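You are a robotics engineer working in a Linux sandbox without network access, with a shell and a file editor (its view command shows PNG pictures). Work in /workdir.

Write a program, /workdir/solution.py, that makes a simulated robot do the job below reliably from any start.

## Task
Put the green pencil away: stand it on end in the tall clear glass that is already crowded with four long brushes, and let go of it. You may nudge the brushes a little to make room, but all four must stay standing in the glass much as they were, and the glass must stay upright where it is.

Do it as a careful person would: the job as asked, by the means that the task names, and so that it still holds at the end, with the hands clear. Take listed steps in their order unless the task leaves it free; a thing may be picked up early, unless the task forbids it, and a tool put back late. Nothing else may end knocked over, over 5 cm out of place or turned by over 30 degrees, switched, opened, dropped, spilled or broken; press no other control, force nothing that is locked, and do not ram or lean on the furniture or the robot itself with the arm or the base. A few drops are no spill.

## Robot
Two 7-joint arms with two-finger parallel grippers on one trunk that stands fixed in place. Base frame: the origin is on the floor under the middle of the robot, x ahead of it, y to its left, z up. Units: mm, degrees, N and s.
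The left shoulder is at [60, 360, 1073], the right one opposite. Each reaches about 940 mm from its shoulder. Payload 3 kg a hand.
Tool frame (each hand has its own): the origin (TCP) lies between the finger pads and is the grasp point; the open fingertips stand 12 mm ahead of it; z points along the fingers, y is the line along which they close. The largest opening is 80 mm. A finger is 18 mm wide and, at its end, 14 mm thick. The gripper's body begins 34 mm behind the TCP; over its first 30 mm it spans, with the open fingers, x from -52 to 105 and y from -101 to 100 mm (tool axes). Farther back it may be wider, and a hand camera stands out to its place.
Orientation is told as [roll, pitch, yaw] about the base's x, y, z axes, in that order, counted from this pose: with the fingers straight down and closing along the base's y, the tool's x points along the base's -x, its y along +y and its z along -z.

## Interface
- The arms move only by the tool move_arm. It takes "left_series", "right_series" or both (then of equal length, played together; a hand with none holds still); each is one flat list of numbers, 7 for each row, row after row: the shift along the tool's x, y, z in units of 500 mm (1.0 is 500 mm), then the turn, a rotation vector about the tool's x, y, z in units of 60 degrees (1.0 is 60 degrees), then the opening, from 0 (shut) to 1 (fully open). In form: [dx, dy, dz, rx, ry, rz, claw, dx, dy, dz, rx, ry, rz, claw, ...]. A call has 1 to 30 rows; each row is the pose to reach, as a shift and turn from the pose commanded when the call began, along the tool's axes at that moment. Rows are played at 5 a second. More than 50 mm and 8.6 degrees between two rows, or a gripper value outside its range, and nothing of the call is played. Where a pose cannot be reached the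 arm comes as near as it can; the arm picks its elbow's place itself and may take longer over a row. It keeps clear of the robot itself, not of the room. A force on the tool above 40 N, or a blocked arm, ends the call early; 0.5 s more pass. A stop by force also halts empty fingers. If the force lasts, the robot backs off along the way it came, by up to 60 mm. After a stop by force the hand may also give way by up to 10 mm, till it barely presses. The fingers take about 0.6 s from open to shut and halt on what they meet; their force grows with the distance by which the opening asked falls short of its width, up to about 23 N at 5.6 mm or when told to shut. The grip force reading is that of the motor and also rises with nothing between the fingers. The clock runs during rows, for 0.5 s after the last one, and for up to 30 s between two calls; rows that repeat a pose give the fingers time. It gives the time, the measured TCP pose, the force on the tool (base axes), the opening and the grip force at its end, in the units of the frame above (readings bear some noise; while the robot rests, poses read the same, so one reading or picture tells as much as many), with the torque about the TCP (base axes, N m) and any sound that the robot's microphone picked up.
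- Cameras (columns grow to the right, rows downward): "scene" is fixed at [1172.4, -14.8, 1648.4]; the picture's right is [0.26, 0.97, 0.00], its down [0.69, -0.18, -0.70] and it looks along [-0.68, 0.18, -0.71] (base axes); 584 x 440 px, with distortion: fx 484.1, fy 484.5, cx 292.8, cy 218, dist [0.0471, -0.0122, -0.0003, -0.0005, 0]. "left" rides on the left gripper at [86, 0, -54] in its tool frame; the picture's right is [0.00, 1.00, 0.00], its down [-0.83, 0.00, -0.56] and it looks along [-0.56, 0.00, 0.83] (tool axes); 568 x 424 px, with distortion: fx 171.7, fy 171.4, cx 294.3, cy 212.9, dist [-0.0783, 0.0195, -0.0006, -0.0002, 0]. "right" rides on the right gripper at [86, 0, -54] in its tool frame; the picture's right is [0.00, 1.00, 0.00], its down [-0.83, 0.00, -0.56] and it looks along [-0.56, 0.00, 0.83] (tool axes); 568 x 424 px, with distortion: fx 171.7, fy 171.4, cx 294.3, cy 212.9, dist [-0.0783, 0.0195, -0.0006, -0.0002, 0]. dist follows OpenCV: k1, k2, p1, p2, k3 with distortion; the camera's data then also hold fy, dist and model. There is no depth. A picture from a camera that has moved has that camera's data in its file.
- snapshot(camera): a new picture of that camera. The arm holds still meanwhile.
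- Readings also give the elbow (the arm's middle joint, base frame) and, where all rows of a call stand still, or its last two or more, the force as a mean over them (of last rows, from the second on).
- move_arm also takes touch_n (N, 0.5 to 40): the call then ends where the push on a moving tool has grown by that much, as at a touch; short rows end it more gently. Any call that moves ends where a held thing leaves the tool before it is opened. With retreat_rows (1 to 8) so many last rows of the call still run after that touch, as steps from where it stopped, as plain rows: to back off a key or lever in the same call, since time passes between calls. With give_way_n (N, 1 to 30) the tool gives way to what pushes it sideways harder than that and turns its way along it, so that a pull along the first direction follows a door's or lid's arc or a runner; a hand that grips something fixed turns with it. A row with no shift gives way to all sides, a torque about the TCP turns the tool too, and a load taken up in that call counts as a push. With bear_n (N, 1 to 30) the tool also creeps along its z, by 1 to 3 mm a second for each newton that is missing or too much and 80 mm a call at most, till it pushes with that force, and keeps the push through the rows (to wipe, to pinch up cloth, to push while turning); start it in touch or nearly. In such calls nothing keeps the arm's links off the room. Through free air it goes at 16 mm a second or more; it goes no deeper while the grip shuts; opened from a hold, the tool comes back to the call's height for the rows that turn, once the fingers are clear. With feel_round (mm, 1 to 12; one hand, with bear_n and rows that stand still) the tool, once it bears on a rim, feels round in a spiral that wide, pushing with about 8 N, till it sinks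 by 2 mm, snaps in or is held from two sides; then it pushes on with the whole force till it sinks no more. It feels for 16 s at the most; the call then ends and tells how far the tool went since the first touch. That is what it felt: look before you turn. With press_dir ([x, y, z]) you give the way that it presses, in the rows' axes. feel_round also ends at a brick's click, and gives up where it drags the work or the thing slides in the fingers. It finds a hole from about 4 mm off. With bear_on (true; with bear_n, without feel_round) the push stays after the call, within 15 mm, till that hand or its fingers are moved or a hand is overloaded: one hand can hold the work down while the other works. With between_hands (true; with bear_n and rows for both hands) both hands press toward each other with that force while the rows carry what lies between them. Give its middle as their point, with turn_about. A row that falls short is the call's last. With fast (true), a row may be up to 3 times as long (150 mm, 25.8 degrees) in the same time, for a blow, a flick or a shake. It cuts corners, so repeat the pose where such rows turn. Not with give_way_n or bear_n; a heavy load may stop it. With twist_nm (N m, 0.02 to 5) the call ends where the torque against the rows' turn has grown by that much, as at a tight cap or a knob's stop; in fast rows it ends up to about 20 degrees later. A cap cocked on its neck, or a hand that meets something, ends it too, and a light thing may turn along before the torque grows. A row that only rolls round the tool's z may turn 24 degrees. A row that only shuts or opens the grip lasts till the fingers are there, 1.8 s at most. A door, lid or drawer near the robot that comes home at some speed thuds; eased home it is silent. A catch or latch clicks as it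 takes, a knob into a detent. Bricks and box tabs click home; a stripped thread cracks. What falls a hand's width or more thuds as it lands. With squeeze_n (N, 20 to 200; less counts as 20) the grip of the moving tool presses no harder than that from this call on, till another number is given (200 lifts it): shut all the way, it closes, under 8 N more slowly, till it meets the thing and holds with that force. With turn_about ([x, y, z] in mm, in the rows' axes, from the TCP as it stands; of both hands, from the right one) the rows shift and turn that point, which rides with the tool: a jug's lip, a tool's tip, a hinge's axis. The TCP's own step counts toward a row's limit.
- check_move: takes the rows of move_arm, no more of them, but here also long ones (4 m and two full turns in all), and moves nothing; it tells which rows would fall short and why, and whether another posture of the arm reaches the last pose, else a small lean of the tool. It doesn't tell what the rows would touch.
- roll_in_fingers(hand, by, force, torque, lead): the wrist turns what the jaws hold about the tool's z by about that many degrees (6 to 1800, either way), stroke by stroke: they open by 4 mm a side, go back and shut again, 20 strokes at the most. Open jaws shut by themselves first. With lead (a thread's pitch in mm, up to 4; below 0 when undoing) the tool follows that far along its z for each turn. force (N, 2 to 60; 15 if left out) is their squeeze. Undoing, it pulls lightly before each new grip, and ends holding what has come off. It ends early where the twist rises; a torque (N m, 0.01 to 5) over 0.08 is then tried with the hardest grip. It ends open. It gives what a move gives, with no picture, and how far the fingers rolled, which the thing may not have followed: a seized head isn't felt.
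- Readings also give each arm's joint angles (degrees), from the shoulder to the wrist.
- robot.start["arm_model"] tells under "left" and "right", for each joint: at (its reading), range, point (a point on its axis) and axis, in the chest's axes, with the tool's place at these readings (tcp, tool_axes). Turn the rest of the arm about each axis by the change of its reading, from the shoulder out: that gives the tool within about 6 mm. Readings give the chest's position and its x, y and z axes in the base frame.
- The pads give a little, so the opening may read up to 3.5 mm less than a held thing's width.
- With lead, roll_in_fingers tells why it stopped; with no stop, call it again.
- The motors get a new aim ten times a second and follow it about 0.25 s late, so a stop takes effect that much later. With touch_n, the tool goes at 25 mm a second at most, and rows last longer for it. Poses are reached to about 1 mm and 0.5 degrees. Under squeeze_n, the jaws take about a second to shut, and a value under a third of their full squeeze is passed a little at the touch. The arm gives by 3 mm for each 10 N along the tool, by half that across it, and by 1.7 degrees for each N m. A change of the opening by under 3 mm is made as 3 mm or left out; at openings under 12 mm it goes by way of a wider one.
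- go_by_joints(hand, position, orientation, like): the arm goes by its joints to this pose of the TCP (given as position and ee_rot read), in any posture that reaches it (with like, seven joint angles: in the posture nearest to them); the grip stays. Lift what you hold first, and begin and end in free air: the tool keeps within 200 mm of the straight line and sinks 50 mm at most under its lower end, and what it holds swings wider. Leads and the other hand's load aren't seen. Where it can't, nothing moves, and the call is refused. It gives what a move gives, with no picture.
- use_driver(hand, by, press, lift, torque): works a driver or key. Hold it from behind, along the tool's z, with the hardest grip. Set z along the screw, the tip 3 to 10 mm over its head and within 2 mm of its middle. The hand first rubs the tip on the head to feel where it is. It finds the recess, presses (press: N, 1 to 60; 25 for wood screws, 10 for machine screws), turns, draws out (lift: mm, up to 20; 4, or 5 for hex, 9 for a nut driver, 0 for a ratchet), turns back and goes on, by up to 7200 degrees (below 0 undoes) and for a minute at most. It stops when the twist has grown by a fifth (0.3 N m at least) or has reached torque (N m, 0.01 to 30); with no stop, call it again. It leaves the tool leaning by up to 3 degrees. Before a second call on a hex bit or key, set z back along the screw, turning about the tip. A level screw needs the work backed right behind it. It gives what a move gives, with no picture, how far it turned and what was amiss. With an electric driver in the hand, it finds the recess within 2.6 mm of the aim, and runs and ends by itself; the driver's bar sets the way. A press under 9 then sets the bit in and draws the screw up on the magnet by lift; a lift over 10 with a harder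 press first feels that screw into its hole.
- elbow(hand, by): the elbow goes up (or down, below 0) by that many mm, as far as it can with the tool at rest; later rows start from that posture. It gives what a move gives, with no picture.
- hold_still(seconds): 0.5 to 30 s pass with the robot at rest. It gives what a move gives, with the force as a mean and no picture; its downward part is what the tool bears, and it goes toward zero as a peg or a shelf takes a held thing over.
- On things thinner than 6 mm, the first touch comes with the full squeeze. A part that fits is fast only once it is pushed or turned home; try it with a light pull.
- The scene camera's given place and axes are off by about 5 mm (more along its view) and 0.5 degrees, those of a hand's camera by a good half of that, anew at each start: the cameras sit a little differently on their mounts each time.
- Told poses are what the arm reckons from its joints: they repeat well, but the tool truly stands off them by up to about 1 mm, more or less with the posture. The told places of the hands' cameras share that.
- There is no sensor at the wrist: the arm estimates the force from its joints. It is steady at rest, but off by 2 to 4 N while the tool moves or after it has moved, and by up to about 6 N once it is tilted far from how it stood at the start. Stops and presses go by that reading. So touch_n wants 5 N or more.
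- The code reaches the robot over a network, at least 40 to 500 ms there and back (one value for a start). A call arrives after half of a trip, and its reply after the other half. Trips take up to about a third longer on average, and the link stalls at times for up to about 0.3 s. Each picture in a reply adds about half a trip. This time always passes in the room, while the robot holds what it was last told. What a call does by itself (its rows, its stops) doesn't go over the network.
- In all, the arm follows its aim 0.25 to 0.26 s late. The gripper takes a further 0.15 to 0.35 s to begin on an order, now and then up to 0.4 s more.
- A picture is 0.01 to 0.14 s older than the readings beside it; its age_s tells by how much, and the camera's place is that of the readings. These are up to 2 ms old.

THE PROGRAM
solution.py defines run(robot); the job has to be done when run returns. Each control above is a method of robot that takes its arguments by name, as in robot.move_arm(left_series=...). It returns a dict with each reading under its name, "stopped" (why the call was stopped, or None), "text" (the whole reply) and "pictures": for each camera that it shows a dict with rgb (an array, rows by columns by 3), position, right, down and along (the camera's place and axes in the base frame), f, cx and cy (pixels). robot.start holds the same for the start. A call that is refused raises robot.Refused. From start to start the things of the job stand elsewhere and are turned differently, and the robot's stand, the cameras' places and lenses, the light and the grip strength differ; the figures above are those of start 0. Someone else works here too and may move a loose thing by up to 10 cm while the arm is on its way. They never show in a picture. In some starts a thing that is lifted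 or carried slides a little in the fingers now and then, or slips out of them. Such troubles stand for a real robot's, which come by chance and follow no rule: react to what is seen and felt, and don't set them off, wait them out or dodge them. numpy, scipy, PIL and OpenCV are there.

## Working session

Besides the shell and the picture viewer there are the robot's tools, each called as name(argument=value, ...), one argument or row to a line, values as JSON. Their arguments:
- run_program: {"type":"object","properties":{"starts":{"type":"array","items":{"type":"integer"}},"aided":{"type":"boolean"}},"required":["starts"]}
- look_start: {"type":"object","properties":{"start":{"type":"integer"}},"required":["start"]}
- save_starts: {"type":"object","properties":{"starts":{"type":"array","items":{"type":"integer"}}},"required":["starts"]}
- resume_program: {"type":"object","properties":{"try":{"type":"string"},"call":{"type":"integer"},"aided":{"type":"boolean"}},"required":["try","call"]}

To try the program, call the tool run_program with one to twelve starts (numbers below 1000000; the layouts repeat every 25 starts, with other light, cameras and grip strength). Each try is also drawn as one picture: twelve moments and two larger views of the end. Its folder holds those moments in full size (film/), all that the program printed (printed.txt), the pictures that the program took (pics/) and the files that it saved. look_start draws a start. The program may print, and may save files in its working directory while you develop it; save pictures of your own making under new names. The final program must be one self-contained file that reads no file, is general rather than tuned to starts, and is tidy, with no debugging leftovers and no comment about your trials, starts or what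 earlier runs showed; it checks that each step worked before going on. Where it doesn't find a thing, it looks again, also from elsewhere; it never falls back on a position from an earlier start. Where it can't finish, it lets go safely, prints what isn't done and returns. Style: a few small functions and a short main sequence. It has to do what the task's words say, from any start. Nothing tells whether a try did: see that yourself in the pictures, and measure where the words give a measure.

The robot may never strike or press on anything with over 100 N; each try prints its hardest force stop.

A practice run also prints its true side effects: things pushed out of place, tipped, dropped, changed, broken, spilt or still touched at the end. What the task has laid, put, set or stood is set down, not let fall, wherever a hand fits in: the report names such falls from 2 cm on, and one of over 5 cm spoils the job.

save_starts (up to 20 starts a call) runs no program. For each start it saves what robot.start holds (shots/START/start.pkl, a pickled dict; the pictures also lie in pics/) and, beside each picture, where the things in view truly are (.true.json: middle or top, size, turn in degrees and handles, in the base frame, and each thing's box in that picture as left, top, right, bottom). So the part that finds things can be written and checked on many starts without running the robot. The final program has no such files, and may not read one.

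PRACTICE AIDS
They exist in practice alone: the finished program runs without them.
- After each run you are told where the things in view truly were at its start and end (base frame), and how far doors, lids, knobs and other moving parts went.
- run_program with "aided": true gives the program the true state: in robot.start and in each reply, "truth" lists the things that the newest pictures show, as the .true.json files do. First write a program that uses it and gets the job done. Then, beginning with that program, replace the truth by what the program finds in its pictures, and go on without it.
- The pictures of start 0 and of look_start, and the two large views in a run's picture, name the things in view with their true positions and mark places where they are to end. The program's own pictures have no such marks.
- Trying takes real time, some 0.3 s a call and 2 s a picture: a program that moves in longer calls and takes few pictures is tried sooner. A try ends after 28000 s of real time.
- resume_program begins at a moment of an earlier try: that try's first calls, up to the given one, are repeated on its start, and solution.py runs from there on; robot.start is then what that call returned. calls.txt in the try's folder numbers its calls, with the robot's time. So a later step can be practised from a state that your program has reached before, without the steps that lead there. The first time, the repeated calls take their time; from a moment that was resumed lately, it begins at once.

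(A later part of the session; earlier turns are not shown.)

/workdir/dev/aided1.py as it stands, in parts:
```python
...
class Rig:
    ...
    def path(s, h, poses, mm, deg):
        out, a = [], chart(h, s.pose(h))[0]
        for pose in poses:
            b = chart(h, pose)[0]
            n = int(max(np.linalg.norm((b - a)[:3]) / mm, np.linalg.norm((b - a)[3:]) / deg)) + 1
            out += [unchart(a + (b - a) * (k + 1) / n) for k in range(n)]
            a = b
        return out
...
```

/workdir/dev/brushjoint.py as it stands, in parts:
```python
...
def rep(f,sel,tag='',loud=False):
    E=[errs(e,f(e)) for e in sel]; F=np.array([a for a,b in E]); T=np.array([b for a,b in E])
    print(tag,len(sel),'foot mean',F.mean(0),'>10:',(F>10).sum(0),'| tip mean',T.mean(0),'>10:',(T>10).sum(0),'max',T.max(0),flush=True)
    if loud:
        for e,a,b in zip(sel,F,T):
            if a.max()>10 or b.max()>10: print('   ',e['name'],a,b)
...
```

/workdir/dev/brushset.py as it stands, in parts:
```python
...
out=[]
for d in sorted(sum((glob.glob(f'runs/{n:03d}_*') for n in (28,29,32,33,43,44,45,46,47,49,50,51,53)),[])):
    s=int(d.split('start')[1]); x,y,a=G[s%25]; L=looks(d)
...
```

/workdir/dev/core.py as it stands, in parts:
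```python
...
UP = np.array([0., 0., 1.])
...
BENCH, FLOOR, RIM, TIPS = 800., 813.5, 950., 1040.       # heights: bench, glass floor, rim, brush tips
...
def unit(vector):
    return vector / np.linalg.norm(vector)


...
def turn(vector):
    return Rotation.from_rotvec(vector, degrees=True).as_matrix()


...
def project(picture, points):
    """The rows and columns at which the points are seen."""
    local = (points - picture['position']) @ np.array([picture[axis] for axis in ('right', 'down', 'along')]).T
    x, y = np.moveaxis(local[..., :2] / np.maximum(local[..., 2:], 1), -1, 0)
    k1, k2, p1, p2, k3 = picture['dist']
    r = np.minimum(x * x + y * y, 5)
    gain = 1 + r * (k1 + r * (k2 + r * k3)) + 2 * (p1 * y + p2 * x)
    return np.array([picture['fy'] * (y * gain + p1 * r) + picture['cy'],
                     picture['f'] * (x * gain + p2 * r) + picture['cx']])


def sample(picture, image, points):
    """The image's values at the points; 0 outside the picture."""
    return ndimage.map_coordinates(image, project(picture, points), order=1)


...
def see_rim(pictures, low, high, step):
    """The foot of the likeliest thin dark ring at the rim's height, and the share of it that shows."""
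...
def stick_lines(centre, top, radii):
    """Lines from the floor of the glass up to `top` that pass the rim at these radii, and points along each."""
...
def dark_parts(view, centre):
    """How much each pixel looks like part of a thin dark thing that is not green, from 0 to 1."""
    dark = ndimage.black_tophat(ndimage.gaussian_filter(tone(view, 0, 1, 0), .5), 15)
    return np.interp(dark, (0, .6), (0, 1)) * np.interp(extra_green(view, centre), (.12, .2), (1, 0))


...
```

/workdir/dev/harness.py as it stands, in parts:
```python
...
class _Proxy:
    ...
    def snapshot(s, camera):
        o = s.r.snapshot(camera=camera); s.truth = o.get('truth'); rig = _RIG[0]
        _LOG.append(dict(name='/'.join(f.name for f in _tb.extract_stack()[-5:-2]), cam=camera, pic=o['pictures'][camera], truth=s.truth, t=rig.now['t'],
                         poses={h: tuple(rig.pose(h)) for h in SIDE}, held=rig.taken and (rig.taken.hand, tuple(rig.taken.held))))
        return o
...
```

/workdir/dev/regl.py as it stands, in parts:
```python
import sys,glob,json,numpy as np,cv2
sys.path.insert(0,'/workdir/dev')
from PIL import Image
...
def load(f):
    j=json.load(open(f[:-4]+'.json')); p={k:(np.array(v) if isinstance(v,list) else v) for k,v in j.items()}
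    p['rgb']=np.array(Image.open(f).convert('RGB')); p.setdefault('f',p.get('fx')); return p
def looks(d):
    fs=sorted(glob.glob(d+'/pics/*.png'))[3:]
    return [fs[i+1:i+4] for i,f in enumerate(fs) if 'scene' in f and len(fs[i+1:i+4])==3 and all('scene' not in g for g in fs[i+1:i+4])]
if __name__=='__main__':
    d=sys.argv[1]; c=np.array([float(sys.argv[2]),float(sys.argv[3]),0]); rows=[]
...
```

run_program(
  starts=[400,401,402,403,404,406,407,409,410,411,414,415],
  aided=true,
)

```text
start 400: the program ran to its end; ended at 27 s after 25 calls; force stops 0; side effects: none; picture: runs/058_start400/film.png
truly, at the start (base frame, mm): pencil middle [631.0, -140.0, 804.0], turned -101.0 degrees; tall glass middle [641.0, 468.0, 875.0], turned -169.0 degrees; art brush middle [623.0, 458.0, 926.0], turned -151.0 degrees; art brush middle [631.0, 449.0, 926.0], turned -119.0 degrees; art brush middle [648.0, 447.0, 926.0], turned -71.0 degrees; art brush middle [657.0, 456.0, 924.0], turned -75.0 degrees
truly, at the end (base frame, mm): pencil middle [631.0, -140.0, 804.0], turned -101.0 degrees; tall glass middle [641.0, 468.0, 875.0], turned -169.0 degrees; art brush middle [623.0, 458.0, 926.0], turned -151.0 degrees; art brush middle [631.0, 449.0, 926.0], turned -119.0 degrees; art brush middle [648.0, 447.0, 926.0], turned -71.0 degrees; art brush middle [657.0, 456.0, 924.0], turned -75.0 degrees

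start 401: the program ran to its end; ended at 37 s after 25 calls; force stops 0; side effects: none; picture: runs/058_start401/film.png
truly, at the start (base frame, mm): pencil middle [801.0, -37.0, 804.0], turned 116.0 degrees; tall glass middle [737.0, 202.0, 875.0], turned -31.0 degrees; art brush middle [757.0, 197.0, 926.0], turned -13.0 degrees; art brush middle [758.0, 209.0, 926.0], turned 18.0 degrees; art brush middle [746.0, 222.0, 926.0], turned 66.0 degrees; art brush middle [733.0, 221.0, 924.0], turned 63.0 degrees
truly, at the end (base frame, mm): pencil middle [801.0, -37.0, 804.0], turned 116.0 degrees; tall glass middle [737.0, 202.0, 875.0], turned -31.0 degrees; art brush middle [757.0, 197.0, 926.0], turned -13.0 degrees; art brush middle [758.0, 209.0, 926.0], turned 18.0 degrees; art brush middle [746.0, 222.0, 926.0], turned 66.0 degrees; art brush middle [733.0, 221.0, 924.0], turned 63.0 degrees

start 402: the program ran to its end; ended at 26 s after 25 calls; force stops 0; side effects: none; picture: runs/058_start402/film.png
truly, at the start (base frame, mm): pencil middle [811.0, -169.0, 804.0], turned -84.0 degrees; tall glass middle [770.0, 231.0, 875.0], turned -22.0 degrees; art brush middle [791.0, 229.0, 926.0], turned -3.0 degrees; art brush middle [789.0, 241.0, 926.0], turned 28.0 degrees; art brush middle [775.0, 252.0, 926.0], turned 76.0 degrees; art brush middle [763.0, 249.0, 924.0], turned 73.0 degrees; eraser middle [729.0, -300.0, 806.0], turned -90.0 degrees
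truly, at the end (base frame, mm): pencil middle [811.0, -169.0, 804.0], turned -84.0 degrees; tall glass middle [770.0, 231.0, 875.0], turned -22.0 degrees; art brush middle [791.0, 229.0, 926.0], turned -3.0 degrees; art brush middle [789.0, 241.0, 926.0], turned 28.0 degrees; art brush middle [775.0, 252.0, 926.0], turned 76.0 degrees; art brush middle [763.0, 249.0, 924.0], turned 73.0 degrees; eraser middle [729.0, -300.0, 806.0], turned -90.0 degrees

start 403: the program ran to its end; ended at 34 s after 25 calls; force stops 0; side effects: none; picture: runs/058_start403/film.png
truly, at the start (base frame, mm): pencil middle [758.0, -169.0, 804.0], turned -56.0 degrees; tall glass middle [758.0, 225.0, 875.0], turned -80.0 degrees; art brush middle [768.0, 206.0, 926.0], turned -62.0 degrees; art brush middle [777.0, 214.0, 926.0], turned -30.0 degrees; art brush middle [779.0, 232.0, 926.0], turned 18.0 degrees; art brush middle [770.0, 241.0, 924.0], turned 14.0 degrees
truly, at the end (base frame, mm): pencil middle [758.0, -169.0, 804.0], turned -56.0 degrees; tall glass middle [758.0, 225.0, 875.0], turned -80.0 degrees; art brush middle [768.0, 206.0, 926.0], turned -62.0 degrees; art brush middle [777.0, 214.0, 926.0], turned -30.0 degrees; art brush middle [779.0, 232.0, 926.0], turned 18.0 degrees; art brush middle [770.0, 241.0, 924.0], turned 14.0 degrees; foam board blank middle [1020.0, 350.0, 805.0], turned -104.0 degrees

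start 404: the program ran to its end; ended at 34 s after 25 calls; force stops 0; side effects: none; picture: runs/058_start404/film.png
truly, at the start (base frame, mm): pencil middle [766.0, -39.0, 804.0], turned -124.0 degrees; tall glass middle [772.0, 92.0, 875.0], turned 114.0 degrees; art brush middle [758.0, 107.0, 926.0], turned 133.0 degrees; art brush middle [751.0, 98.0, 926.0], turned 164.0 degrees; art brush middle [753.0, 80.0, 926.0], turned -148.0 degrees; art brush middle [764.0, 73.0, 924.0], turned -151.0 degrees
truly, at the end (base frame, mm): pencil middle [766.0, -39.0, 804.0], turned -124.0 degrees; tall glass middle [772.0, 92.0, 875.0], turned 114.0 degrees; art brush middle [758.0, 107.0, 926.0], turned 133.0 degrees; art brush middle [751.0, 98.0, 926.0], turned 164.0 degrees; art brush middle [753.0, 80.0, 926.0], turned -148.0 degrees; art brush middle [764.0, 73.0, 924.0], turned -151.0 degrees

start 406: the program ran to its end; ended at 38 s after 25 calls; force stops 0; side effects: none; picture: runs/058_start406/film.png
truly, at the start (base frame, mm): pencil middle [780.0, -80.0, 804.0], turned -141.0 degrees; tall glass middle [784.0, 171.0, 875.0], turned -89.0 degrees; art brush middle [791.0, 151.0, 926.0], turned -71.0 degrees; art brush middle [801.0, 157.0, 926.0], turned -40.0 degrees; art brush middle [806.0, 174.0, 926.0], turned 8.0 degrees; art brush middle [798.0, 185.0, 924.0], turned 5.0 degrees; eraser middle [800.0, -206.0, 806.0], turned -90.0 degrees
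truly, at the end (base frame, mm): pencil middle [780.0, -80.0, 804.0], turned -141.0 degrees; tall glass middle [784.0, 171.0, 875.0], turned -89.0 degrees; art brush middle [791.0, 151.0, 926.0], turned -71.0 degrees; art brush middle [801.0, 157.0, 926.0], turned -40.0 degrees; art brush middle [806.0, 174.0, 926.0], turned 8.0 degrees; art brush middle [798.0, 185.0, 924.0], turned 5.0 degrees

start 407: the program ran to its end; ended at 29 s after 25 calls; force stops 0; side effects: none; picture: runs/058_start407/film.png
truly, at the start (base frame, mm): pencil middle [779.0, 29.0, 804.0], turned -61.0 degrees; tall glass middle [859.0, 238.0, 875.0], turned -94.0 degrees; art brush middle [864.0, 218.0, 926.0], turned -76.0 degrees; art brush middle [875.0, 223.0, 926.0], turned -44.0 degrees; art brush middle [881.0, 240.0, 926.0], turned 4.0 degrees; art brush middle [874.0, 251.0, 924.0], turned 1.0 degrees
truly, at the end (base frame, mm): pencil middle [779.0, 29.0, 804.0], turned -61.0 degrees; tall glass middle [859.0, 238.0, 875.0], turned -94.0 degrees; art brush middle [864.0, 218.0, 926.0], turned -76.0 degrees; art brush middle [875.0, 223.0, 926.0], turned -44.0 degrees; art brush middle [881.0, 240.0, 926.0], turned 4.0 degrees; art brush middle [874.0, 251.0, 924.0], turned 1.0 degrees; foam board blank middle [970.0, 400.0, 805.0], turned -104.0 degrees; engraver emergency stop middle [1030.0, 425.0, 842.0], slid to 0.0 (shut 0.0, open 6.0)
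truly, parts that move: engraver emergency stop slides from 0 (shut) to 6 (open) mm: 0 at the start, 0 to 0 on the way, 0 at the end

start 409: the program ran to its end; ended at 27 s after 25 calls; force stops 0; side effects: none; picture: runs/058_start409/film.png
truly, at the start (base frame, mm): pencil middle [791.0, -58.0, 804.0], turned -89.0 degrees; tall glass middle [707.0, -29.0, 875.0], turned 51.0 degrees; art brush middle [715.0, -10.0, 926.0], turned 69.0 degrees; art brush middle [703.0, -8.0, 926.0], turned 100.0 degrees; art brush middle [688.0, -18.0, 926.0], turned 148.0 degrees; art brush middle [687.0, -30.0, 924.0], turned 145.0 degrees
truly, at the end (base frame, mm): pencil middle [791.0, -58.0, 804.0], turned -89.0 degrees; tall glass middle [707.0, -29.0, 875.0], turned 51.0 degrees; art brush middle [715.0, -10.0, 926.0], turned 69.0 degrees; art brush middle [703.0, -8.0, 926.0], turned 100.0 degrees; art brush middle [688.0, -18.0, 926.0], turned 148.0 degrees; art brush middle [687.0, -30.0, 924.0], turned 145.0 degrees; eraser middle [800.0, -280.0, 806.0], turned -90.0 degrees

start 410: the program ran to its end; ended at 29 s after 25 calls; force stops 0; side effects: none; picture: runs/058_start410/film.png
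truly, at the start (base frame, mm): pencil middle [745.0, -168.0, 804.0], turned 118.0 degrees; tall glass middle [808.0, 255.0, 875.0], turned -105.0 degrees; art brush middle [809.0, 234.0, 926.0], turned -87.0 degrees; art brush middle [820.0, 237.0, 926.0], turned -56.0 degrees; art brush middle [830.0, 252.0, 926.0], turned -8.0 degrees; art brush middle [826.0, 264.0, 924.0], turned -11.0 degrees
truly, at the end (base frame, mm): pencil middle [745.0, -168.0, 804.0], turned 118.0 degrees; tall glass middle [808.0, 255.0, 875.0], turned -105.0 degrees; art brush middle [809.0, 234.0, 926.0], turned -87.0 degrees; art brush middle [820.0, 237.0, 926.0], turned -56.0 degrees; art brush middle [830.0, 252.0, 926.0], turned -8.0 degrees; art brush middle [826.0, 264.0, 924.0], turned -11.0 degrees

start 411: the program ran to its end; ended at 35 s after 25 calls; force stops 0; side effects: none; picture: runs/058_start411/film.png
truly, at the start (base frame, mm): pencil middle [774.0, -62.0, 804.0], turned 50.0 degrees; tall glass middle [697.0, 195.0, 875.0], turned -106.0 degrees; art brush middle [698.0, 174.0, 926.0], turned -88.0 degrees; art brush middle [709.0, 177.0, 926.0], turned -56.0 degrees; art brush middle [719.0, 192.0, 926.0], turned -8.0 degrees; art brush middle [715.0, 204.0, 924.0], turned -11.0 degrees
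truly, at the end (base frame, mm): pencil middle [774.0, -62.0, 804.0], turned 50.0 degrees; tall glass middle [697.0, 195.0, 875.0], turned -106.0 degrees; art brush middle [698.0, 174.0, 926.0], turned -88.0 degrees; art brush middle [709.0, 177.0, 926.0], turned -56.0 degrees; art brush middle [719.0, 192.0, 926.0], turned -8.0 degrees; art brush middle [715.0, 204.0, 924.0], turned -11.0 degrees

start 414: the program ran to its end; ended at 33 s after 25 calls; force stops 0; side effects: none; picture: runs/058_start414/film.png
truly, at the start (base frame, mm): pencil middle [818.0, 177.0, 804.0], turned 71.0 degrees; tall glass middle [684.0, 270.0, 875.0], turned -140.0 degrees; art brush middle [673.0, 252.0, 926.0], turned -121.0 degrees; art brush middle [684.0, 248.0, 926.0], turned -90.0 degrees; art brush middle [700.0, 255.0, 926.0], turned -42.0 degrees; art brush middle [704.0, 268.0, 924.0], turned -45.0 degrees
truly, at the end (base frame, mm): pencil middle [818.0, 177.0, 804.0], turned 71.0 degrees; tall glass middle [684.0, 270.0, 875.0], turned -140.0 degrees; art brush middle [673.0, 252.0, 926.0], turned -121.0 degrees; art brush middle [684.0, 248.0, 926.0], turned -90.0 degrees; art brush middle [700.0, 255.0, 926.0], turned -42.0 degrees; art brush middle [704.0, 268.0, 924.0], turned -45.0 degrees; eraser middle [750.0, -21.0, 806.0], turned -90.0 degrees

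start 415: the program ran to its end; ended at 28 s after 25 calls; force stops 0; side effects: none; picture: runs/058_start415/film.png
truly, at the start (base frame, mm): pencil middle [802.0, 44.0, 804.0], turned 36.0 degrees; tall glass middle [881.0, 269.0, 875.0], turned -123.0 degrees; art brush middle [876.0, 249.0, 926.0], turned -104.0 degrees; art brush middle [888.0, 248.0, 926.0], turned -73.0 degrees; art brush middle [901.0, 260.0, 926.0], turned -25.0 degrees; art brush middle [901.0, 272.0, 924.0], turned -28.0 degrees; eraser middle [750.0, -113.0, 806.0], turned -90.0 degrees
truly, at the end (base frame, mm): pencil middle [802.0, 44.0, 804.0], turned 36.0 degrees; tall glass middle [881.0, 269.0, 875.0], turned -123.0 degrees; art brush middle [876.0, 249.0, 926.0], turned -104.0 degrees; art brush middle [888.0, 248.0, 926.0], turned -73.0 degrees; art brush middle [901.0, 260.0, 926.0], turned -25.0 degrees; art brush middle [901.0, 272.0, 924.0], turned -28.0 degrees; foam board blank middle [970.0, 450.0, 805.0], turned -104.0 degrees; engraver emergency stop middle [1030.0, 475.0, 842.0], slid to 0.0 (shut 0.0, open 6.0); miniature dining chair middle [1091.0, 184.0, 835.0], turned 91.0 degrees
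truly, parts that move: engraver emergency stop slides from 0 (shut) to 6 (open) mm: 0 at the start, 0 to 0 on the way, 0 at the end
```

run_program(
  starts=[417,420,422,449,492,442,446,46,416,91,486,302],
  aided=true,
)

```text
start 417: the program ran to its end; ended at 28 s after 25 calls; force stops 0; side effects: none; picture: runs/059_start417/film.png
truly, at the start (base frame, mm): pencil middle [726.0, -37.0, 804.0], turned 79.0 degrees; tall glass middle [933.0, 221.0, 875.0], turned -109.0 degrees; art brush middle [932.0, 200.0, 926.0], turned -91.0 degrees; art brush middle [944.0, 202.0, 926.0], turned -60.0 degrees; art brush middle [955.0, 216.0, 926.0], turned -12.0 degrees; art brush middle [951.0, 229.0, 924.0], turned -15.0 degrees; eraser middle [800.0, -224.0, 806.0], turned -90.0 degrees
truly, at the end (base frame, mm): pencil middle [726.0, -37.0, 804.0], turned 79.0 degrees; tall glass middle [933.0, 221.0, 875.0], turned -109.0 degrees; art brush middle [932.0, 200.0, 926.0], turned -91.0 degrees; art brush middle [944.0, 202.0, 926.0], turned -60.0 degrees; art brush middle [955.0, 216.0, 926.0], turned -12.0 degrees; art brush middle [951.0, 229.0, 924.0], turned -15.0 degrees; foam board blank middle [1020.0, 350.0, 805.0], turned -104.0 degrees
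truly, parts that move: engraver emergency stop slides from 0 (shut) to 6 (open) mm: 0 at the start, 0 to 0 on the way, 0 at the end

start 420: the program ran to its end; ended at 30 s after 25 calls; force stops 0; side effects: none; picture: runs/059_start420/film.png
truly, at the start (base frame, mm): pencil middle [674.0, -125.0, 804.0], turned 62.0 degrees; tall glass middle [769.0, 325.0, 875.0], turned -69.0 degrees; art brush middle [782.0, 308.0, 926.0], turned -51.0 degrees; art brush middle [789.0, 318.0, 926.0], turned -20.0 degrees; art brush middle [788.0, 335.0, 926.0], turned 28.0 degrees; art brush middle [778.0, 343.0, 924.0], turned 25.0 degrees; eraser middle [750.0, -77.0, 806.0], turned -90.0 degrees
truly, at the end (base frame, mm): pencil middle [674.0, -125.0, 804.0], turned 62.0 degrees; tall glass middle [769.0, 325.0, 875.0], turned -69.0 degrees; art brush middle [782.0, 308.0, 926.0], turned -51.0 degrees; art brush middle [789.0, 318.0, 926.0], turned -20.0 degrees; art brush middle [788.0, 335.0, 926.0], turned 28.0 degrees; art brush middle [778.0, 343.0, 924.0], turned 25.0 degrees; foam board blank middle [970.0, 450.0, 805.0], turned -104.0 degrees; engraver emergency stop middle [1030.0, 475.0, 842.0], slid to 0.0 (shut 0.0, open 6.0); engraver hood middle [1089.0, 630.0, 1063.0], turned to -0.0 degrees (shut 0.0, open 135.0)
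truly, parts that move: engraver emergency stop slides from 0 (shut) to 6 (open) mm: 0 at the start, 0 to 0 on the way, 0 at the end; engraver hood turns from 0 (shut) to 135 (open) degrees: -0 at the start, -0 to -0 on the way, -0 at the end

start 422: the program ran to its end; ended at 32 s after 25 calls; force stops 0; side effects: none; picture: runs/059_start422/film.png
truly, at the start (base frame, mm): pencil middle [826.0, -114.0, 804.0], turned 78.0 degrees; tall glass middle [774.0, 191.0, 875.0], turned 123.0 degrees; art brush middle [758.0, 204.0, 926.0], turned 141.0 degrees; art brush middle [753.0, 194.0, 926.0], turned 172.0 degrees; art brush middle [757.0, 177.0, 926.0], turned -140.0 degrees; art brush middle [769.0, 172.0, 924.0], turned -143.0 degrees
truly, at the end (base frame, mm): pencil middle [826.0, -114.0, 804.0], turned 78.0 degrees; tall glass middle [774.0, 191.0, 875.0], turned 123.0 degrees; art brush middle [758.0, 204.0, 926.0], turned 141.0 degrees; art brush middle [753.0, 194.0, 926.0], turned 172.0 degrees; art brush middle [757.0, 177.0, 926.0], turned -140.0 degrees; art brush middle [769.0, 172.0, 924.0], turned -143.0 degrees; foam board blank middle [970.0, 350.0, 805.0], turned -104.0 degrees; engraver emergency stop middle [1030.0, 375.0, 842.0], slid to 0.0 (shut 0.0, open 6.0); eraser middle [750.0, -359.0, 806.0], turned -90.0 degrees
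truly, parts that move: engraver emergency stop slides from 0 (shut) to 6 (open) mm: 0 at the start, 0 to 0 on the way, 0 at the end

start 449: the program ran to its end; ended at 37 s after 25 calls; force stops 0; side effects: none; picture: runs/059_start449/film.png
truly, at the start (base frame, mm): pencil middle [821.0, -124.0, 804.0], turned -26.0 degrees; tall glass middle [791.0, 50.0, 875.0], turned -109.0 degrees; art brush middle [791.0, 29.0, 926.0], turned -90.0 degrees; art brush middle [802.0, 31.0, 926.0], turned -59.0 degrees; art brush middle [813.0, 46.0, 926.0], turned -11.0 degrees; art brush middle [809.0, 58.0, 924.0], turned -14.0 degrees
truly, at the end (base frame, mm): pencil middle [821.0, -124.0, 804.0], turned -26.0 degrees; tall glass middle [791.0, 50.0, 875.0], turned -109.0 degrees; art brush middle [791.0, 29.0, 926.0], turned -90.0 degrees; art brush middle [802.0, 31.0, 926.0], turned -59.0 degrees; art brush middle [813.0, 46.0, 926.0], turned -11.0 degrees; art brush middle [809.0, 58.0, 924.0], turned -14.0 degrees

start 492: the program ran to its end; ended at 26 s after 25 calls; force stops 0; side effects: none; picture: runs/059_start492/film.png
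truly, at the start (base frame, mm): pencil middle [726.0, -37.0, 804.0], turned 79.0 degrees; tall glass middle [933.0, 221.0, 875.0], turned -109.0 degrees; art brush middle [932.0, 200.0, 926.0], turned -91.0 degrees; art brush middle [944.0, 202.0, 926.0], turned -60.0 degrees; art brush middle [955.0, 216.0, 926.0], turned -12.0 degrees; art brush middle [951.0, 229.0, 924.0], turned -15.0 degrees
truly, at the end (base frame, mm): pencil middle [726.0, -37.0, 804.0], turned 79.0 degrees; tall glass middle [933.0, 221.0, 875.0], turned -109.0 degrees; art brush middle [932.0, 200.0, 926.0], turned -91.0 degrees; art brush middle [944.0, 202.0, 926.0], turned -60.0 degrees; art brush middle [955.0, 216.0, 926.0], turned -12.0 degrees; art brush middle [951.0, 229.0, 924.0], turned -15.0 degrees; foam board blank middle [1020.0, 350.0, 805.0], turned -104.0 degrees
truly, parts that move: engraver emergency stop slides from 0 (shut) to 6 (open) mm: 0 at the start, 0 to 0 on the way, 0 at the end

start 442: the program ran to its end; ended at 25 s after 25 calls; force stops 0; side effects: none; picture: runs/059_start442/film.png
truly, at the start (base frame, mm): pencil middle [726.0, -37.0, 804.0], turned 79.0 degrees; tall glass middle [933.0, 221.0, 875.0], turned -109.0 degrees; art brush middle [932.0, 200.0, 926.0], turned -91.0 degrees; art brush middle [944.0, 202.0, 926.0], turned -60.0 degrees; art brush middle [955.0, 217.0, 926.0], turned -12.0 degrees; art brush middle [951.0, 229.0, 924.0], turned -15.0 degrees
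truly, at the end (base frame, mm): pencil middle [726.0, -37.0, 804.0], turned 79.0 degrees; tall glass middle [933.0, 221.0, 875.0], turned -109.0 degrees; art brush middle [932.0, 200.0, 926.0], turned -91.0 degrees; art brush middle [944.0, 202.0, 926.0], turned -60.0 degrees; art brush middle [955.0, 217.0, 926.0], turned -12.0 degrees; art brush middle [951.0, 229.0, 924.0], turned -15.0 degrees; foam board blank middle [1020.0, 350.0, 805.0], turned -104.0 degrees
truly, parts that move: engraver emergency stop slides from 0 (shut) to 6 (open) mm: 0 at the start, 0 to 0 on the way, 0 at the end

start 446: the program ran to its end; ended at 29 s after 25 calls; force stops 0; side effects: none; picture: runs/059_start446/film.png
truly, at the start (base frame, mm): pencil middle [922.0, -112.0, 804.0], turned 15.0 degrees; tall glass middle [894.0, 66.0, 875.0], turned -80.0 degrees; art brush middle [904.0, 47.0, 926.0], turned -62.0 degrees; art brush middle [913.0, 55.0, 926.0], turned -30.0 degrees; art brush middle [915.0, 73.0, 926.0], turned 17.0 degrees; art brush middle [906.0, 82.0, 924.0], turned 14.0 degrees
truly, at the end (base frame, mm): pencil middle [922.0, -112.0, 804.0], turned 15.0 degrees; tall glass middle [894.0, 66.0, 875.0], turned -80.0 degrees; art brush middle [904.0, 47.0, 926.0], turned -62.0 degrees; art brush middle [913.0, 55.0, 926.0], turned -30.0 degrees; art brush middle [915.0, 73.0, 926.0], turned 17.0 degrees; art brush middle [906.0, 82.0, 924.0], turned 14.0 degrees

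start 46: the program ran to its end; ended at 32 s after 25 calls; force stops 0; side effects: none; picture: runs/059_start46/film.png
truly, at the start (base frame, mm): pencil middle [922.0, -112.0, 804.0], turned 15.0 degrees; tall glass middle [894.0, 66.0, 875.0], turned -80.0 degrees; art brush middle [904.0, 47.0, 926.0], turned -62.0 degrees; art brush middle [913.0, 55.0, 926.0], turned -30.0 degrees; art brush middle [915.0, 73.0, 926.0], turned 17.0 degrees; art brush middle [906.0, 82.0, 924.0], turned 14.0 degrees
truly, at the end (base frame, mm): pencil middle [922.0, -112.0, 804.0], turned 15.0 degrees; tall glass middle [894.0, 66.0, 875.0], turned -80.0 degrees; art brush middle [904.0, 47.0, 926.0], turned -62.0 degrees; art brush middle [913.0, 55.0, 926.0], turned -30.0 degrees; art brush middle [915.0, 73.0, 926.0], turned 17.0 degrees; art brush middle [906.0, 82.0, 924.0], turned 14.0 degrees

start 416: the program ran to its end; ended at 34 s after 25 calls; force stops 0; side effects: none; picture: runs/059_start416/film.png
truly, at the start (base frame, mm): pencil middle [795.0, -154.0, 804.0], turned 92.0 degrees; tall glass middle [891.0, -44.0, 875.0], turned -173.0 degrees; art brush middle [872.0, -53.0, 926.0], turned -154.0 degrees; art brush middle [879.0, -62.0, 926.0], turned -123.0 degrees; art brush middle [897.0, -65.0, 926.0], turned -75.0 degrees; art brush middle [906.0, -57.0, 924.0], turned -78.0 degrees
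truly, at the end (base frame, mm): pencil middle [795.0, -154.0, 804.0], turned 92.0 degrees; tall glass middle [891.0, -44.0, 875.0], turned -173.0 degrees; art brush middle [872.0, -53.0, 926.0], turned -154.0 degrees; art brush middle [879.0, -62.0, 926.0], turned -123.0 degrees; art brush middle [897.0, -65.0, 926.0], turned -75.0 degrees; art brush middle [906.0, -57.0, 924.0], turned -78.0 degrees; eraser middle [759.0, -250.0, 806.0], turned -90.0 degrees

start 91: the program ran to its end; ended at 27 s after 25 calls; force stops 0; side effects: none; picture: runs/059_start91/film.png
truly, at the start (base frame, mm): pencil middle [795.0, -154.0, 804.0], turned 92.0 degrees; tall glass middle [891.0, -44.0, 875.0], turned -173.0 degrees; art brush middle [872.0, -53.0, 926.0], turned -154.0 degrees; art brush middle [879.0, -62.0, 926.0], turned -123.0 degrees; art brush middle [897.0, -65.0, 926.0], turned -75.0 degrees; art brush middle [906.0, -57.0, 924.0], turned -78.0 degrees
truly, at the end (base frame, mm): pencil middle [795.0, -154.0, 804.0], turned 92.0 degrees; tall glass middle [891.0, -44.0, 875.0], turned -173.0 degrees; art brush middle [872.0, -53.0, 926.0], turned -154.0 degrees; art brush middle [879.0, -62.0, 926.0], turned -123.0 degrees; art brush middle [897.0, -65.0, 926.0], turned -75.0 degrees; art brush middle [906.0, -57.0, 924.0], turned -78.0 degrees; eraser middle [759.0, -250.0, 806.0], turned -90.0 degrees

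start 486: the program ran to its end; ended at 29 s after 25 calls; force stops 0; side effects: none; picture: runs/059_start486/film.png
truly, at the start (base frame, mm): pencil middle [774.0, -62.0, 804.0], turned 50.0 degrees; tall glass middle [697.0, 195.0, 875.0], turned -106.0 degrees; art brush middle [698.0, 174.0, 926.0], turned -88.0 degrees; art brush middle [709.0, 177.0, 926.0], turned -56.0 degrees; art brush middle [719.0, 192.0, 926.0], turned -8.0 degrees; art brush middle [715.0, 204.0, 924.0], turned -11.0 degrees
truly, at the end (base frame, mm): pencil middle [774.0, -62.0, 804.0], turned 50.0 degrees; tall glass middle [697.0, 195.0, 875.0], turned -106.0 degrees; art brush middle [698.0, 174.0, 926.0], turned -88.0 degrees; art brush middle [709.0, 177.0, 926.0], turned -56.0 degrees; art brush middle [719.0, 192.0, 926.0], turned -8.0 degrees; art brush middle [715.0, 204.0, 924.0], turned -11.0 degrees

start 302: the program ran to its end; ended at 27 s after 25 calls; force stops 0; side effects: none; picture: runs/059_start302/film.png
truly, at the start (base frame, mm): pencil middle [811.0, -169.0, 804.0], turned -84.0 degrees; tall glass middle [770.0, 231.0, 875.0], turned -22.0 degrees; art brush middle [791.0, 229.0, 926.0], turned -3.0 degrees; art brush middle [789.0, 241.0, 926.0], turned 28.0 degrees; art brush middle [775.0, 252.0, 926.0], turned 76.0 degrees; art brush middle [763.0, 249.0, 924.0], turned 73.0 degrees; eraser middle [729.0, -300.0, 806.0], turned -90.0 degrees
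truly, at the end (base frame, mm): pencil middle [811.0, -169.0, 804.0], turned -84.0 degrees; tall glass middle [770.0, 231.0, 875.0], turned -22.0 degrees; art brush middle [791.0, 229.0, 926.0], turned -3.0 degrees; art brush middle [789.0, 241.0, 926.0], turned 28.0 degrees; art brush middle [775.0, 252.0, 926.0], turned 76.0 degrees; art brush middle [763.0, 249.0, 924.0], turned 73.0 degrees; eraser middle [729.0, -300.0, 806.0], turned -90.0 degrees
```

```bash
cd /workdir; cp dev/core_v12.py solution.py; cat > dev/multi.py <<'EOF'
import sys,glob,pickle,numpy as np
sys.path.insert(0,'/workdir/dev')
import core
from core import *
from regl import load
from scipy.optimize import linear_sum_assignment as lsa
np.set_printoptions(suppress=True,precision=1,linewidth=200)
G={0:(641,468,-169),1:(737,202,-31),2:(770,231,-22),3:(758,225,-80),4:(772,92,114),5:(762,-93,46),6:(784,171,-89),7:(859,238,-94),8:(810,282,36),9:(707,-29,51),10:(808,255,-105),11:(697,195,-106),12:(782,-84,-2),13:(741,231,65),14:(684,270,-140),15:(881,269,-123),16:(891,-44,-173),17:(933,221,-109),18:(741,278,-55),19:(738,-170,-130),20:(769,325,-69),21:(894,66,-80),22:(774,191,123),23:(801,46,-57),24:(791,50,-109)}
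TRUE=np.array([[[12.6,4.4,813.5],[28.8,9,1040]],[[6.5,11.1,813.5],[21.2,22.5,1040]],[[-4.6,13.4,813.5],[-2.6,29.5,1040]],[[-9.4,-6.3,813.5],[-15.8,35.8,1040]]])
M=[]
for d in sorted(sum((glob.glob(f'runs/{n:03d}_*') for n in (57,58,59)),[])):
    s=int(d.split('start')[1]); x,y,a=G[s%25]; fs=sorted(glob.glob(d+'/pics/*.png'))
    views=[load(f) for f in fs[-11:]]; guess=np.array([x,y,0.])
    rims,sc=zip(*(see_rim([v],guess-12,guess+12,.5) for v in views))
    M.append(dict(name=d,yaw=a,guess=guess,views=views,rims=np.array(rims),sc=np.array(sc),layout=s%25))
def subset(e,idx):
    c=e['rims'][idx].mean(0)
    return [dict(e['views'][i],position=e['views'][i]['position']+c-e['rims'][i]) for i in idx],c
def errs(e,c,b):
    b=(b-c)@turn(e['yaw']*UP); d=np.linalg.norm(TRUE[:,None,1]-b[None,:,1],axis=2)+np.linalg.norm(TRUE[:,None,0]-b[None,:,0],axis=2)/2
    i,j=lsa(d); foot=np.full(4,99.);tip=foot.copy()
    foot[i]=np.linalg.norm(TRUE[i,0]-b[j,0],axis=1); tip[i]=np.linalg.norm(TRUE[i,1]-b[j,1],axis=1)
    return foot,tip
SETS={3:[[0,4,8],[1,5,9],[2,6,10]],4:[[0,3,6,9],[1,4,7,10]],6:[[0,2,4,6,8,10]],5:[[0,3,5,7,10],[1,3,5,7,9]],11:[list(range(11))]}
def rep(f,n,tag='',loud=False):
    E=[]
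    for e in M:
        for idx in SETS[n]:
            v,c=subset(e,idx); a,b=errs(e,c,f(v,c)); E.append((a,b))
            if loud and (a.max()>10 or b.max()>10): print('   ',e['name'],idx,a,b)
    F=np.array([a for a,b in E]); T=np.array([b for a,b in E])
    print(n,tag,len(E),'foot mean',F.mean(0),'>10:',(F>10).sum(0),'max',F.max(0),'| tip mean',T.mean(0),'>10:',(T>10).sum(0),'max',T.max(0),flush=True)
def mk(low=None,lo=.25,hi=.95,n=24,keep=.7,half=4,thr=.2):
    def f(views,centre):
        lines,_=stick_lines(centre,TIPS,[23.5]); points=lines[:, :1] + np.linspace(lo,hi,n)[:, None] * np.diff(lines, axis=1)
        seen = [1 - sample(view, 1 - dark_parts(view, centre), points) for view in views]
        free, brushes = np.ones(len(lines)), []
        while len(brushes) < 4 and (score := free * np.sort(seen, axis=0)[:low].mean((0, 2))).max() > thr:
            best = score.argmax()
            brushes.append(lines[best])
            free[np.linalg.norm(points - points[best], axis=2)[:, n//3:].min(1) < 6] = 0
            for view, darkness in zip(views, seen):
                across = unit(np.cross(*(lines[best] - view['position'])))
                darkness[np.abs((points - view['position']) @ across) < half] *= keep
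        return np.array(brushes)
    return f
if __name__=='__main__':
    print(len(M))
    for n,kw in eval(sys.argv[1]): rep(mk(**kw),n,str(kw),len(sys.argv)>2)
EOF
(timeout 560 python3 dev/multi.py "[(3,dict(low=2)),(4,dict(low=2)),(4,dict(low=3)),(11,dict(low=8))]" > /tmp/a.txt 2>&1 &); timeout 560 python3 dev/multi.py "[(6,dict(low=2)),(6,dict(low=4)),(6,dict(low=6)),(6,dict(low=4,lo=.1,n=28)),(6,dict(low=6,lo=.1,n=28)),(5,dict(low=3))]" > /tmp/b.txt 2>&1; sleep 10; cat /tmp/a.txt /tmp/b.txt
```

```text
36
3 {'low': 2} 108 foot mean [4.9 4.2 5.2 6.9] >10: [ 7  9 15 24] max [36.  15.3 19.8 32.1] | tip mean [5.2 3.  3.5 4.7] >10: [ 7  1  4 20] max [62.6 11.1 26.  20.5]
4 {'low': 2} 72 foot mean [4.1 4.  4.7 4.3] >10: [1 3 6 3] max [10.4 22.5 18.8 18.7] | tip mean [3.  2.6 3.  2.5] >10: [0 1 1 0] max [ 7.7 14.5 11.   9.1]
4 {'low': 3} 72 foot mean [3.5 3.8 4.  4.1] >10: [1 2 4 4] max [10.4 22.5 14.6 32.9] | tip mean [2.6 2.5 2.5 2.5] >10: [0 1 1 1] max [ 7.7 14.5 10.3 17.9]
11 {'low': 8} 36 foot mean [2.6 2.3 3.1 3.2] >10: [0 0 0 1] max [ 8.4  5.3  7.5 19.5] | tip mean [2.1 1.8 2.1 1.9] >10: [0 0 0 0] max [4.  3.7 5.1 6.1]
36
6 {'low': 2} 36 foot mean [6.8 6.1 7.7 9.9] >10: [2 2 5 3] max [99. 99. 99. 99.] | tip mean [5.3 5.  5.7 7.9] >10: [1 1 2 2] max [99. 99. 99. 99.]
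6 {'low': 4} 36 foot mean [2.9 2.6 3.9 3.2] >10: [0 1 1 0] max [ 6.6 12.6 10.7  9.2] | tip mean [2.1 2.  2.9 2.1] >10: [0 0 3 0] max [ 4.2  7.9 11.   6.5]
6 {'low': 6} 36 foot mean [2.7 2.6 3.6 3. ] >10: [0 1 0 0] max [ 5.5 12.6  8.1  7.8] | tip mean [2.  2.1 2.9 2.1] >10: [0 0 3 0] max [ 5.5  7.9 11.   4.6]
6 {'low': 4, 'lo': 0.1, 'n': 28} 36 foot mean [2.4 2.3 3.1 2.5] >10: [0 1 0 1] max [ 4.5 12.6  9.7 16.7] | tip mean [1.8 1.9 3.  1.8] >10: [0 0 1 0] max [ 4.   7.9 11.   7.2]
6 {'low': 6, 'lo': 0.1, 'n': 28} 36 foot mean [2.4 2.3 3.2 2.1] >10: [0 1 0 0] max [ 5.5 11.9  7.5  3.8] | tip mean [1.9 2.  2.8 1.6] >10: [0 0 2 0] max [ 4.   8.  11.   3.2]
5 {'low': 3} 72 foot mean [3.3 3.5 4.3 5.2] >10: [1 2 6 8] max [10.1 16.8 22.2 24.9] | tip mean [2.4 2.6 2.9 3. ] >10: [0 1 1 3] max [ 6.5 22.2 23.5 15.8]
```

```bash
cd /workdir; (timeout 560 python3 dev/multi.py "[(6,dict(lo=.1,n=28,keep=1)),(6,dict(lo=.1,n=28,keep=.85)),(6,dict(lo=.1,n=28,keep=.55)),(6,dict(lo=.1,n=28,half=3)),(4,dict(lo=.1,n=28)),(3,dict(lo=.1,n=28))]" > /tmp/a.txt 2>&1 &); timeout 560 python3 dev/multi.py "[(6,dict(lo=.05,n=28)),(6,dict(lo=.1,n=24)),(6,dict(lo=.1,hi=.9,n=24)),(6,dict(lo=.1,hi=1,n=28)),(6,dict(lo=.0,hi=1,n=30)),(11,dict(lo=.1,n=28)),(5,dict(lo=.1,n=28))]" > /tmp/b.txt 2>&1; sleep 10; cat /tmp/a.txt /tmp/b.txt
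```

```text
36
6 {'lo': 0.1, 'n': 28, 'keep': 1} 36 foot mean [3.2 2.3 3.8 2. ] >10: [2 1 1 0] max [20.9 11.9 21.9  5.2] | tip mean [4.3 2.3 2.9 1.7] >10: [3 1 1 0] max [36.5 16.6 13.8  4.4]
6 {'lo': 0.1, 'n': 28, 'keep': 0.85} 36 foot mean [2.4 2.3 3.1 1.9] >10: [0 1 0 0] max [ 6.7 11.9  9.9  3.7] | tip mean [2.1 2.  2.7 1.6] >10: [0 0 1 0] max [ 4.4  8.  11.   3.2]
6 {'lo': 0.1, 'n': 28, 'keep': 0.55} 36 foot mean [2.5 2.4 3.4 2.1] >10: [0 1 0 0] max [ 5.5 11.9  7.5  3.8] | tip mean [2.  2.1 3.1 1.7] >10: [0 0 3 0] max [ 4.   8.  11.   3.2]
6 {'lo': 0.1, 'n': 28, 'half': 3} 36 foot mean [2.3 2.3 2.9 2. ] >10: [0 1 0 0] max [ 4.4 11.9  7.5  5.1] | tip mean [2.  2.  2.6 1.6] >10: [0 0 1 0] max [ 4.   8.  11.   3.8]
4 {'lo': 0.1, 'n': 28} 72 foot mean [2.7 2.8 3.6 2.7] >10: [2 1 4 2] max [10.7 37.2 14.2 24.9] | tip mean [2.3 2.4 2.9 2.1] >10: [0 1 4 1] max [ 7.  28.4 13.6 15.8]
3 {'lo': 0.1, 'n': 28} 108 foot mean [4.3 3.1 5.1 5. ] >10: [ 9  4 16 16] max [33.2 12.8 21.9 27.7] | tip mean [3.9 2.5 4.5 3.7] >10: [ 6  1 16 14] max [57.6 10.1 25.2 25.7]
36
6 {'lo': 0.05, 'n': 28} 36 foot mean [2.3 2.4 3.  2. ] >10: [0 1 0 0] max [ 4.4 11.9  9.9  3.8] | tip mean [2.  2.1 2.8 1.6] >10: [0 0 1 0] max [ 4.   8.  11.   3.2]
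6 {'lo': 0.1, 'n': 24} 36 foot mean [2.2 2.4 3.3 2.2] >10: [0 1 0 0] max [ 4.4 11.9  7.5  7.5] | tip mean [1.9 2.  3.  1.7] >10: [0 0 2 0] max [ 4.   8.  11.   3.2]
6 {'lo': 0.1, 'hi': 0.9, 'n': 24} 36 foot mean [2.4 2.5 3.3 2.1] >10: [0 1 0 0] max [ 4.5 12.6  9.9  5.1] | tip mean [2.1 2.2 3.2 1.7] >10: [0 0 2 0] max [ 4.7  7.9 11.   3.8]
6 {'lo': 0.1, 'hi': 1, 'n': 28} 36 foot mean [2.6 2.6 3.4 2.1] >10: [0 1 0 0] max [ 5.5 11.9  9.7  7.5] | tip mean [1.9 2.1 3.1 1.7] >10: [0 0 4 0] max [ 4.   8.  11.   3.8]
6 {'lo': 0.0, 'hi': 1, 'n': 30} 36 foot mean [2.4 2.7 2.8 2. ] >10: [0 1 0 0] max [ 8.2 11.9  7.5  7.5] | tip mean [2.  2.1 2.7 1.6] >10: [0 0 2 0] max [ 7.7  8.  11.   3.2]
11 {'lo': 0.1, 'n': 28} 36 foot mean [2.2 2.  3.  2.1] >10: [0 0 0 0] max [4.4 5.1 9.9 3.8] | tip mean [2.  1.9 2.9 1.6] >10: [0 0 3 0] max [ 4.   3.5 11.   3.2]
5 {'lo': 0.1, 'n': 28} 72 foot mean [2.7 2.3 3.7 3.3] >10: [1 0 5 3] max [12.5  8.7 17.3 24.9] | tip mean [2.4 2.  3.2 2.4] >10: [0 0 4 2] max [ 8.1  5.9 11.8 15.8]
```

```bash
cd /workdir; cat > solution.py <<'EOF'
import numpy as np
def show(o,robot):
    print(o['t'],o['right_position'],o['right_ee_rot'],o['right_opening'],o['right_finger_force'],o['right_contact_force'],o['stopped'])
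    for t in robot.snapshot(camera='right')['truth']:
        if t['name'] in ('pencil','eraser'): print({k:v for k,v in t.items() if k not in ('box',)})
def run(robot):
    show(robot.start,robot)
EOF
```

```text
(no output)
```

resume_program(
  try="runs/053_start494",
  call=71,
  aided=true,
)

```text
start 494: the program ran to its end; ended at 189 s after 1 calls; force stops 0; side effects: pencil is still touched; picture: runs/060_start494/film.png
truly, at the start (base frame, mm): pencil middle [719.0, -295.0, 804.0], turned -135.0 degrees; tall glass middle [738.0, -170.0, 875.0], turned -130.0 degrees; art brush middle [730.0, -189.0, 926.0], turned -111.0 degrees; art brush middle [742.0, -191.0, 926.0], turned -80.0 degrees; art brush middle [757.0, -182.0, 926.0], turned -32.0 degrees; art brush middle [758.0, -169.0, 924.0], turned -35.0 degrees
truly, at the end (base frame, mm): pencil middle [768.0, -439.0, 804.0], turned -63.0 degrees; tall glass middle [738.0, -170.0, 875.0], turned -130.0 degrees; art brush middle [730.0, -189.0, 926.0], turned -111.0 degrees; art brush middle [742.0, -191.0, 926.0], turned -80.0 degrees; art brush middle [757.0, -182.0, 926.0], turned -32.0 degrees; art brush middle [758.0, -169.0, 924.0], turned -35.0 degrees; eraser middle [800.0, -439.0, 806.0], turned -90.0 degrees; miniature cushion middle [954.0, -526.0, 804.0], turned -122.0 degrees; miniature cushion middle [982.0, -492.0, 804.0], turned -78.0 degrees; miniature cushion middle [988.0, -584.0, 804.0], turned -55.0 degrees; miniature cushion middle [960.0, -625.0, 804.0], turned -86.0 degrees; miniature console table middle [1090.0, -500.0, 818.0], turned -88.0 degrees; miniature coffee table middle [1110.0, -565.0, 810.0], turned -93.0 degrees; log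 dish middle [985.0, -715.0, 807.0], turned -90.0 degrees
188.6 [734.7, -375.0, 811.8] [0.2, -0.3, -62.6] 6.8 26.4 [-0.2, 0.8, 0.0] None
{'name': 'pencil', 'centre': [768.0, -439.0, 804.0], 'size': [172.0, 8.0, 8.0], 'yaw': -63.0, 'tilt': 0, 'foot_top_z': [800.0, 808.0]}
{'name': 'eraser', 'centre': [800.0, -439.0, 806.0], 'size': [62.0, 22.0, 12.0], 'yaw': -90.0, 'tilt': 0, 'foot_top_z': [800.0, 812.0]}
```

resume_program(
  try="runs/053_start494",
  call=72,
  aided=true,
)

```text
start 494: the program ran to its end; ended at 190 s after 1 calls; force stops 0; side effects: none; picture: runs/061_start494/film.png
truly, at the start (base frame, mm): pencil middle [719.0, -295.0, 804.0], turned -135.0 degrees; tall glass middle [738.0, -170.0, 875.0], turned -130.0 degrees; art brush middle [730.0, -189.0, 926.0], turned -111.0 degrees; art brush middle [742.0, -191.0, 926.0], turned -80.0 degrees; art brush middle [757.0, -182.0, 926.0], turned -32.0 degrees; art brush middle [758.0, -169.0, 924.0], turned -35.0 degrees
truly, at the end (base frame, mm): pencil middle [767.0, -437.0, 804.0], turned -63.0 degrees; tall glass middle [738.0, -170.0, 875.0], turned -130.0 degrees; art brush middle [730.0, -189.0, 926.0], turned -111.0 degrees; art brush middle [742.0, -191.0, 926.0], turned -80.0 degrees; art brush middle [757.0, -182.0, 926.0], turned -32.0 degrees; art brush middle [758.0, -169.0, 924.0], turned -35.0 degrees; eraser middle [800.0, -439.0, 806.0], turned -90.0 degrees; miniature cushion middle [954.0, -526.0, 804.0], turned -122.0 degrees; miniature cushion middle [982.0, -492.0, 804.0], turned -78.0 degrees; miniature cushion middle [988.0, -584.0, 804.0], turned -55.0 degrees; miniature potted palm middle [1030.0, -550.0, 811.0], turned -70.0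 degrees; miniature console table middle [1090.0, -500.0, 818.0], turned -88.0 degrees; miniature book middle [1030.0, -610.0, 802.0], turned -105.0 degrees; miniature book middle [1036.0, -637.0, 802.0], turned -80.0 degrees; miniature coffee table middle [1110.0, -565.0, 810.0], turned -93.0 degrees; miniature vase middle [1085.0, -620.0, 808.0], turned -90.0 degrees
190.0 [734.8, -375.3, 865.3] [-0.3, -0.1, -62.6] 0.0 20.2 [0.2, 1.6, -1.9] stopped in row 4 (right hand): the held thing left the tool; the commanded pose is now the measured one
{'name': 'pencil', 'centre': [767.0, -437.0, 804.0], 'size': [172.0, 8.0, 8.0], 'yaw': -63.0, 'tilt': 0, 'foot_top_z': [800.0, 808.0]}
{'name': 'eraser', 'centre': [800.0, -439.0, 806.0], 'size': [62.0, 22.0, 12.0], 'yaw': -90.0, 'tilt': 0, 'foot_top_z': [800.0, 812.0]}
```

resume_program(
  try="runs/053_start494",
  call=117,
  aided=true,
)

```text
start 494: the program ran to its end; ended at 318 s after 1 calls; force stops 0; side effects: pencil on the floor; pencil was dropped, not set down; picture: runs/062_start494/film.png
truly, at the start (base frame, mm): pencil middle [719.0, -295.0, 804.0], turned -135.0 degrees; tall glass middle [738.0, -170.0, 875.0], turned -130.0 degrees; art brush middle [730.0, -189.0, 926.0], turned -111.0 degrees; art brush middle [742.0, -191.0, 926.0], turned -80.0 degrees; art brush middle [757.0, -182.0, 926.0], turned -32.0 degrees; art brush middle [758.0, -169.0, 924.0], turned -35.0 degrees
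truly, at the end (base frame, mm): tall glass middle [738.0, -170.0, 875.0], turned -130.0 degrees; art brush middle [730.0, -189.0, 926.0], turned -111.0 degrees; art brush middle [742.0, -191.0, 926.0], turned -80.0 degrees; art brush middle [757.0, -182.0, 926.0], turned -32.0 degrees; art brush middle [758.0, -169.0, 924.0], turned -35.0 degrees; eraser middle [800.0, -439.0, 806.0], turned -90.0 degrees; miniature cushion middle [954.0, -526.0, 804.0], turned -122.0 degrees; miniature cushion middle [982.0, -492.0, 804.0], turned -78.0 degrees
317.4 [755.8, -369.7, 1128.1] [-36.0, 18.3, 92.4] 0.0 20.2 [1.2, 1.1, -1.7] None
{'name': 'pencil', 'centre': [566.0, -341.0, 4.0], 'size': [172.0, 8.0, 8.0], 'yaw': -155.0, 'tilt': 0, 'foot_top_z': [0.0, 8.0]}
{'name': 'eraser', 'centre': [800.0, -439.0, 806.0], 'size': [62.0, 22.0, 12.0], 'yaw': -90.0, 'tilt': 0, 'foot_top_z': [800.0, 812.0]}
```

```bash
cd /workdir; cp dev/core_v12.py solution.py
```

```text
(no output)
```

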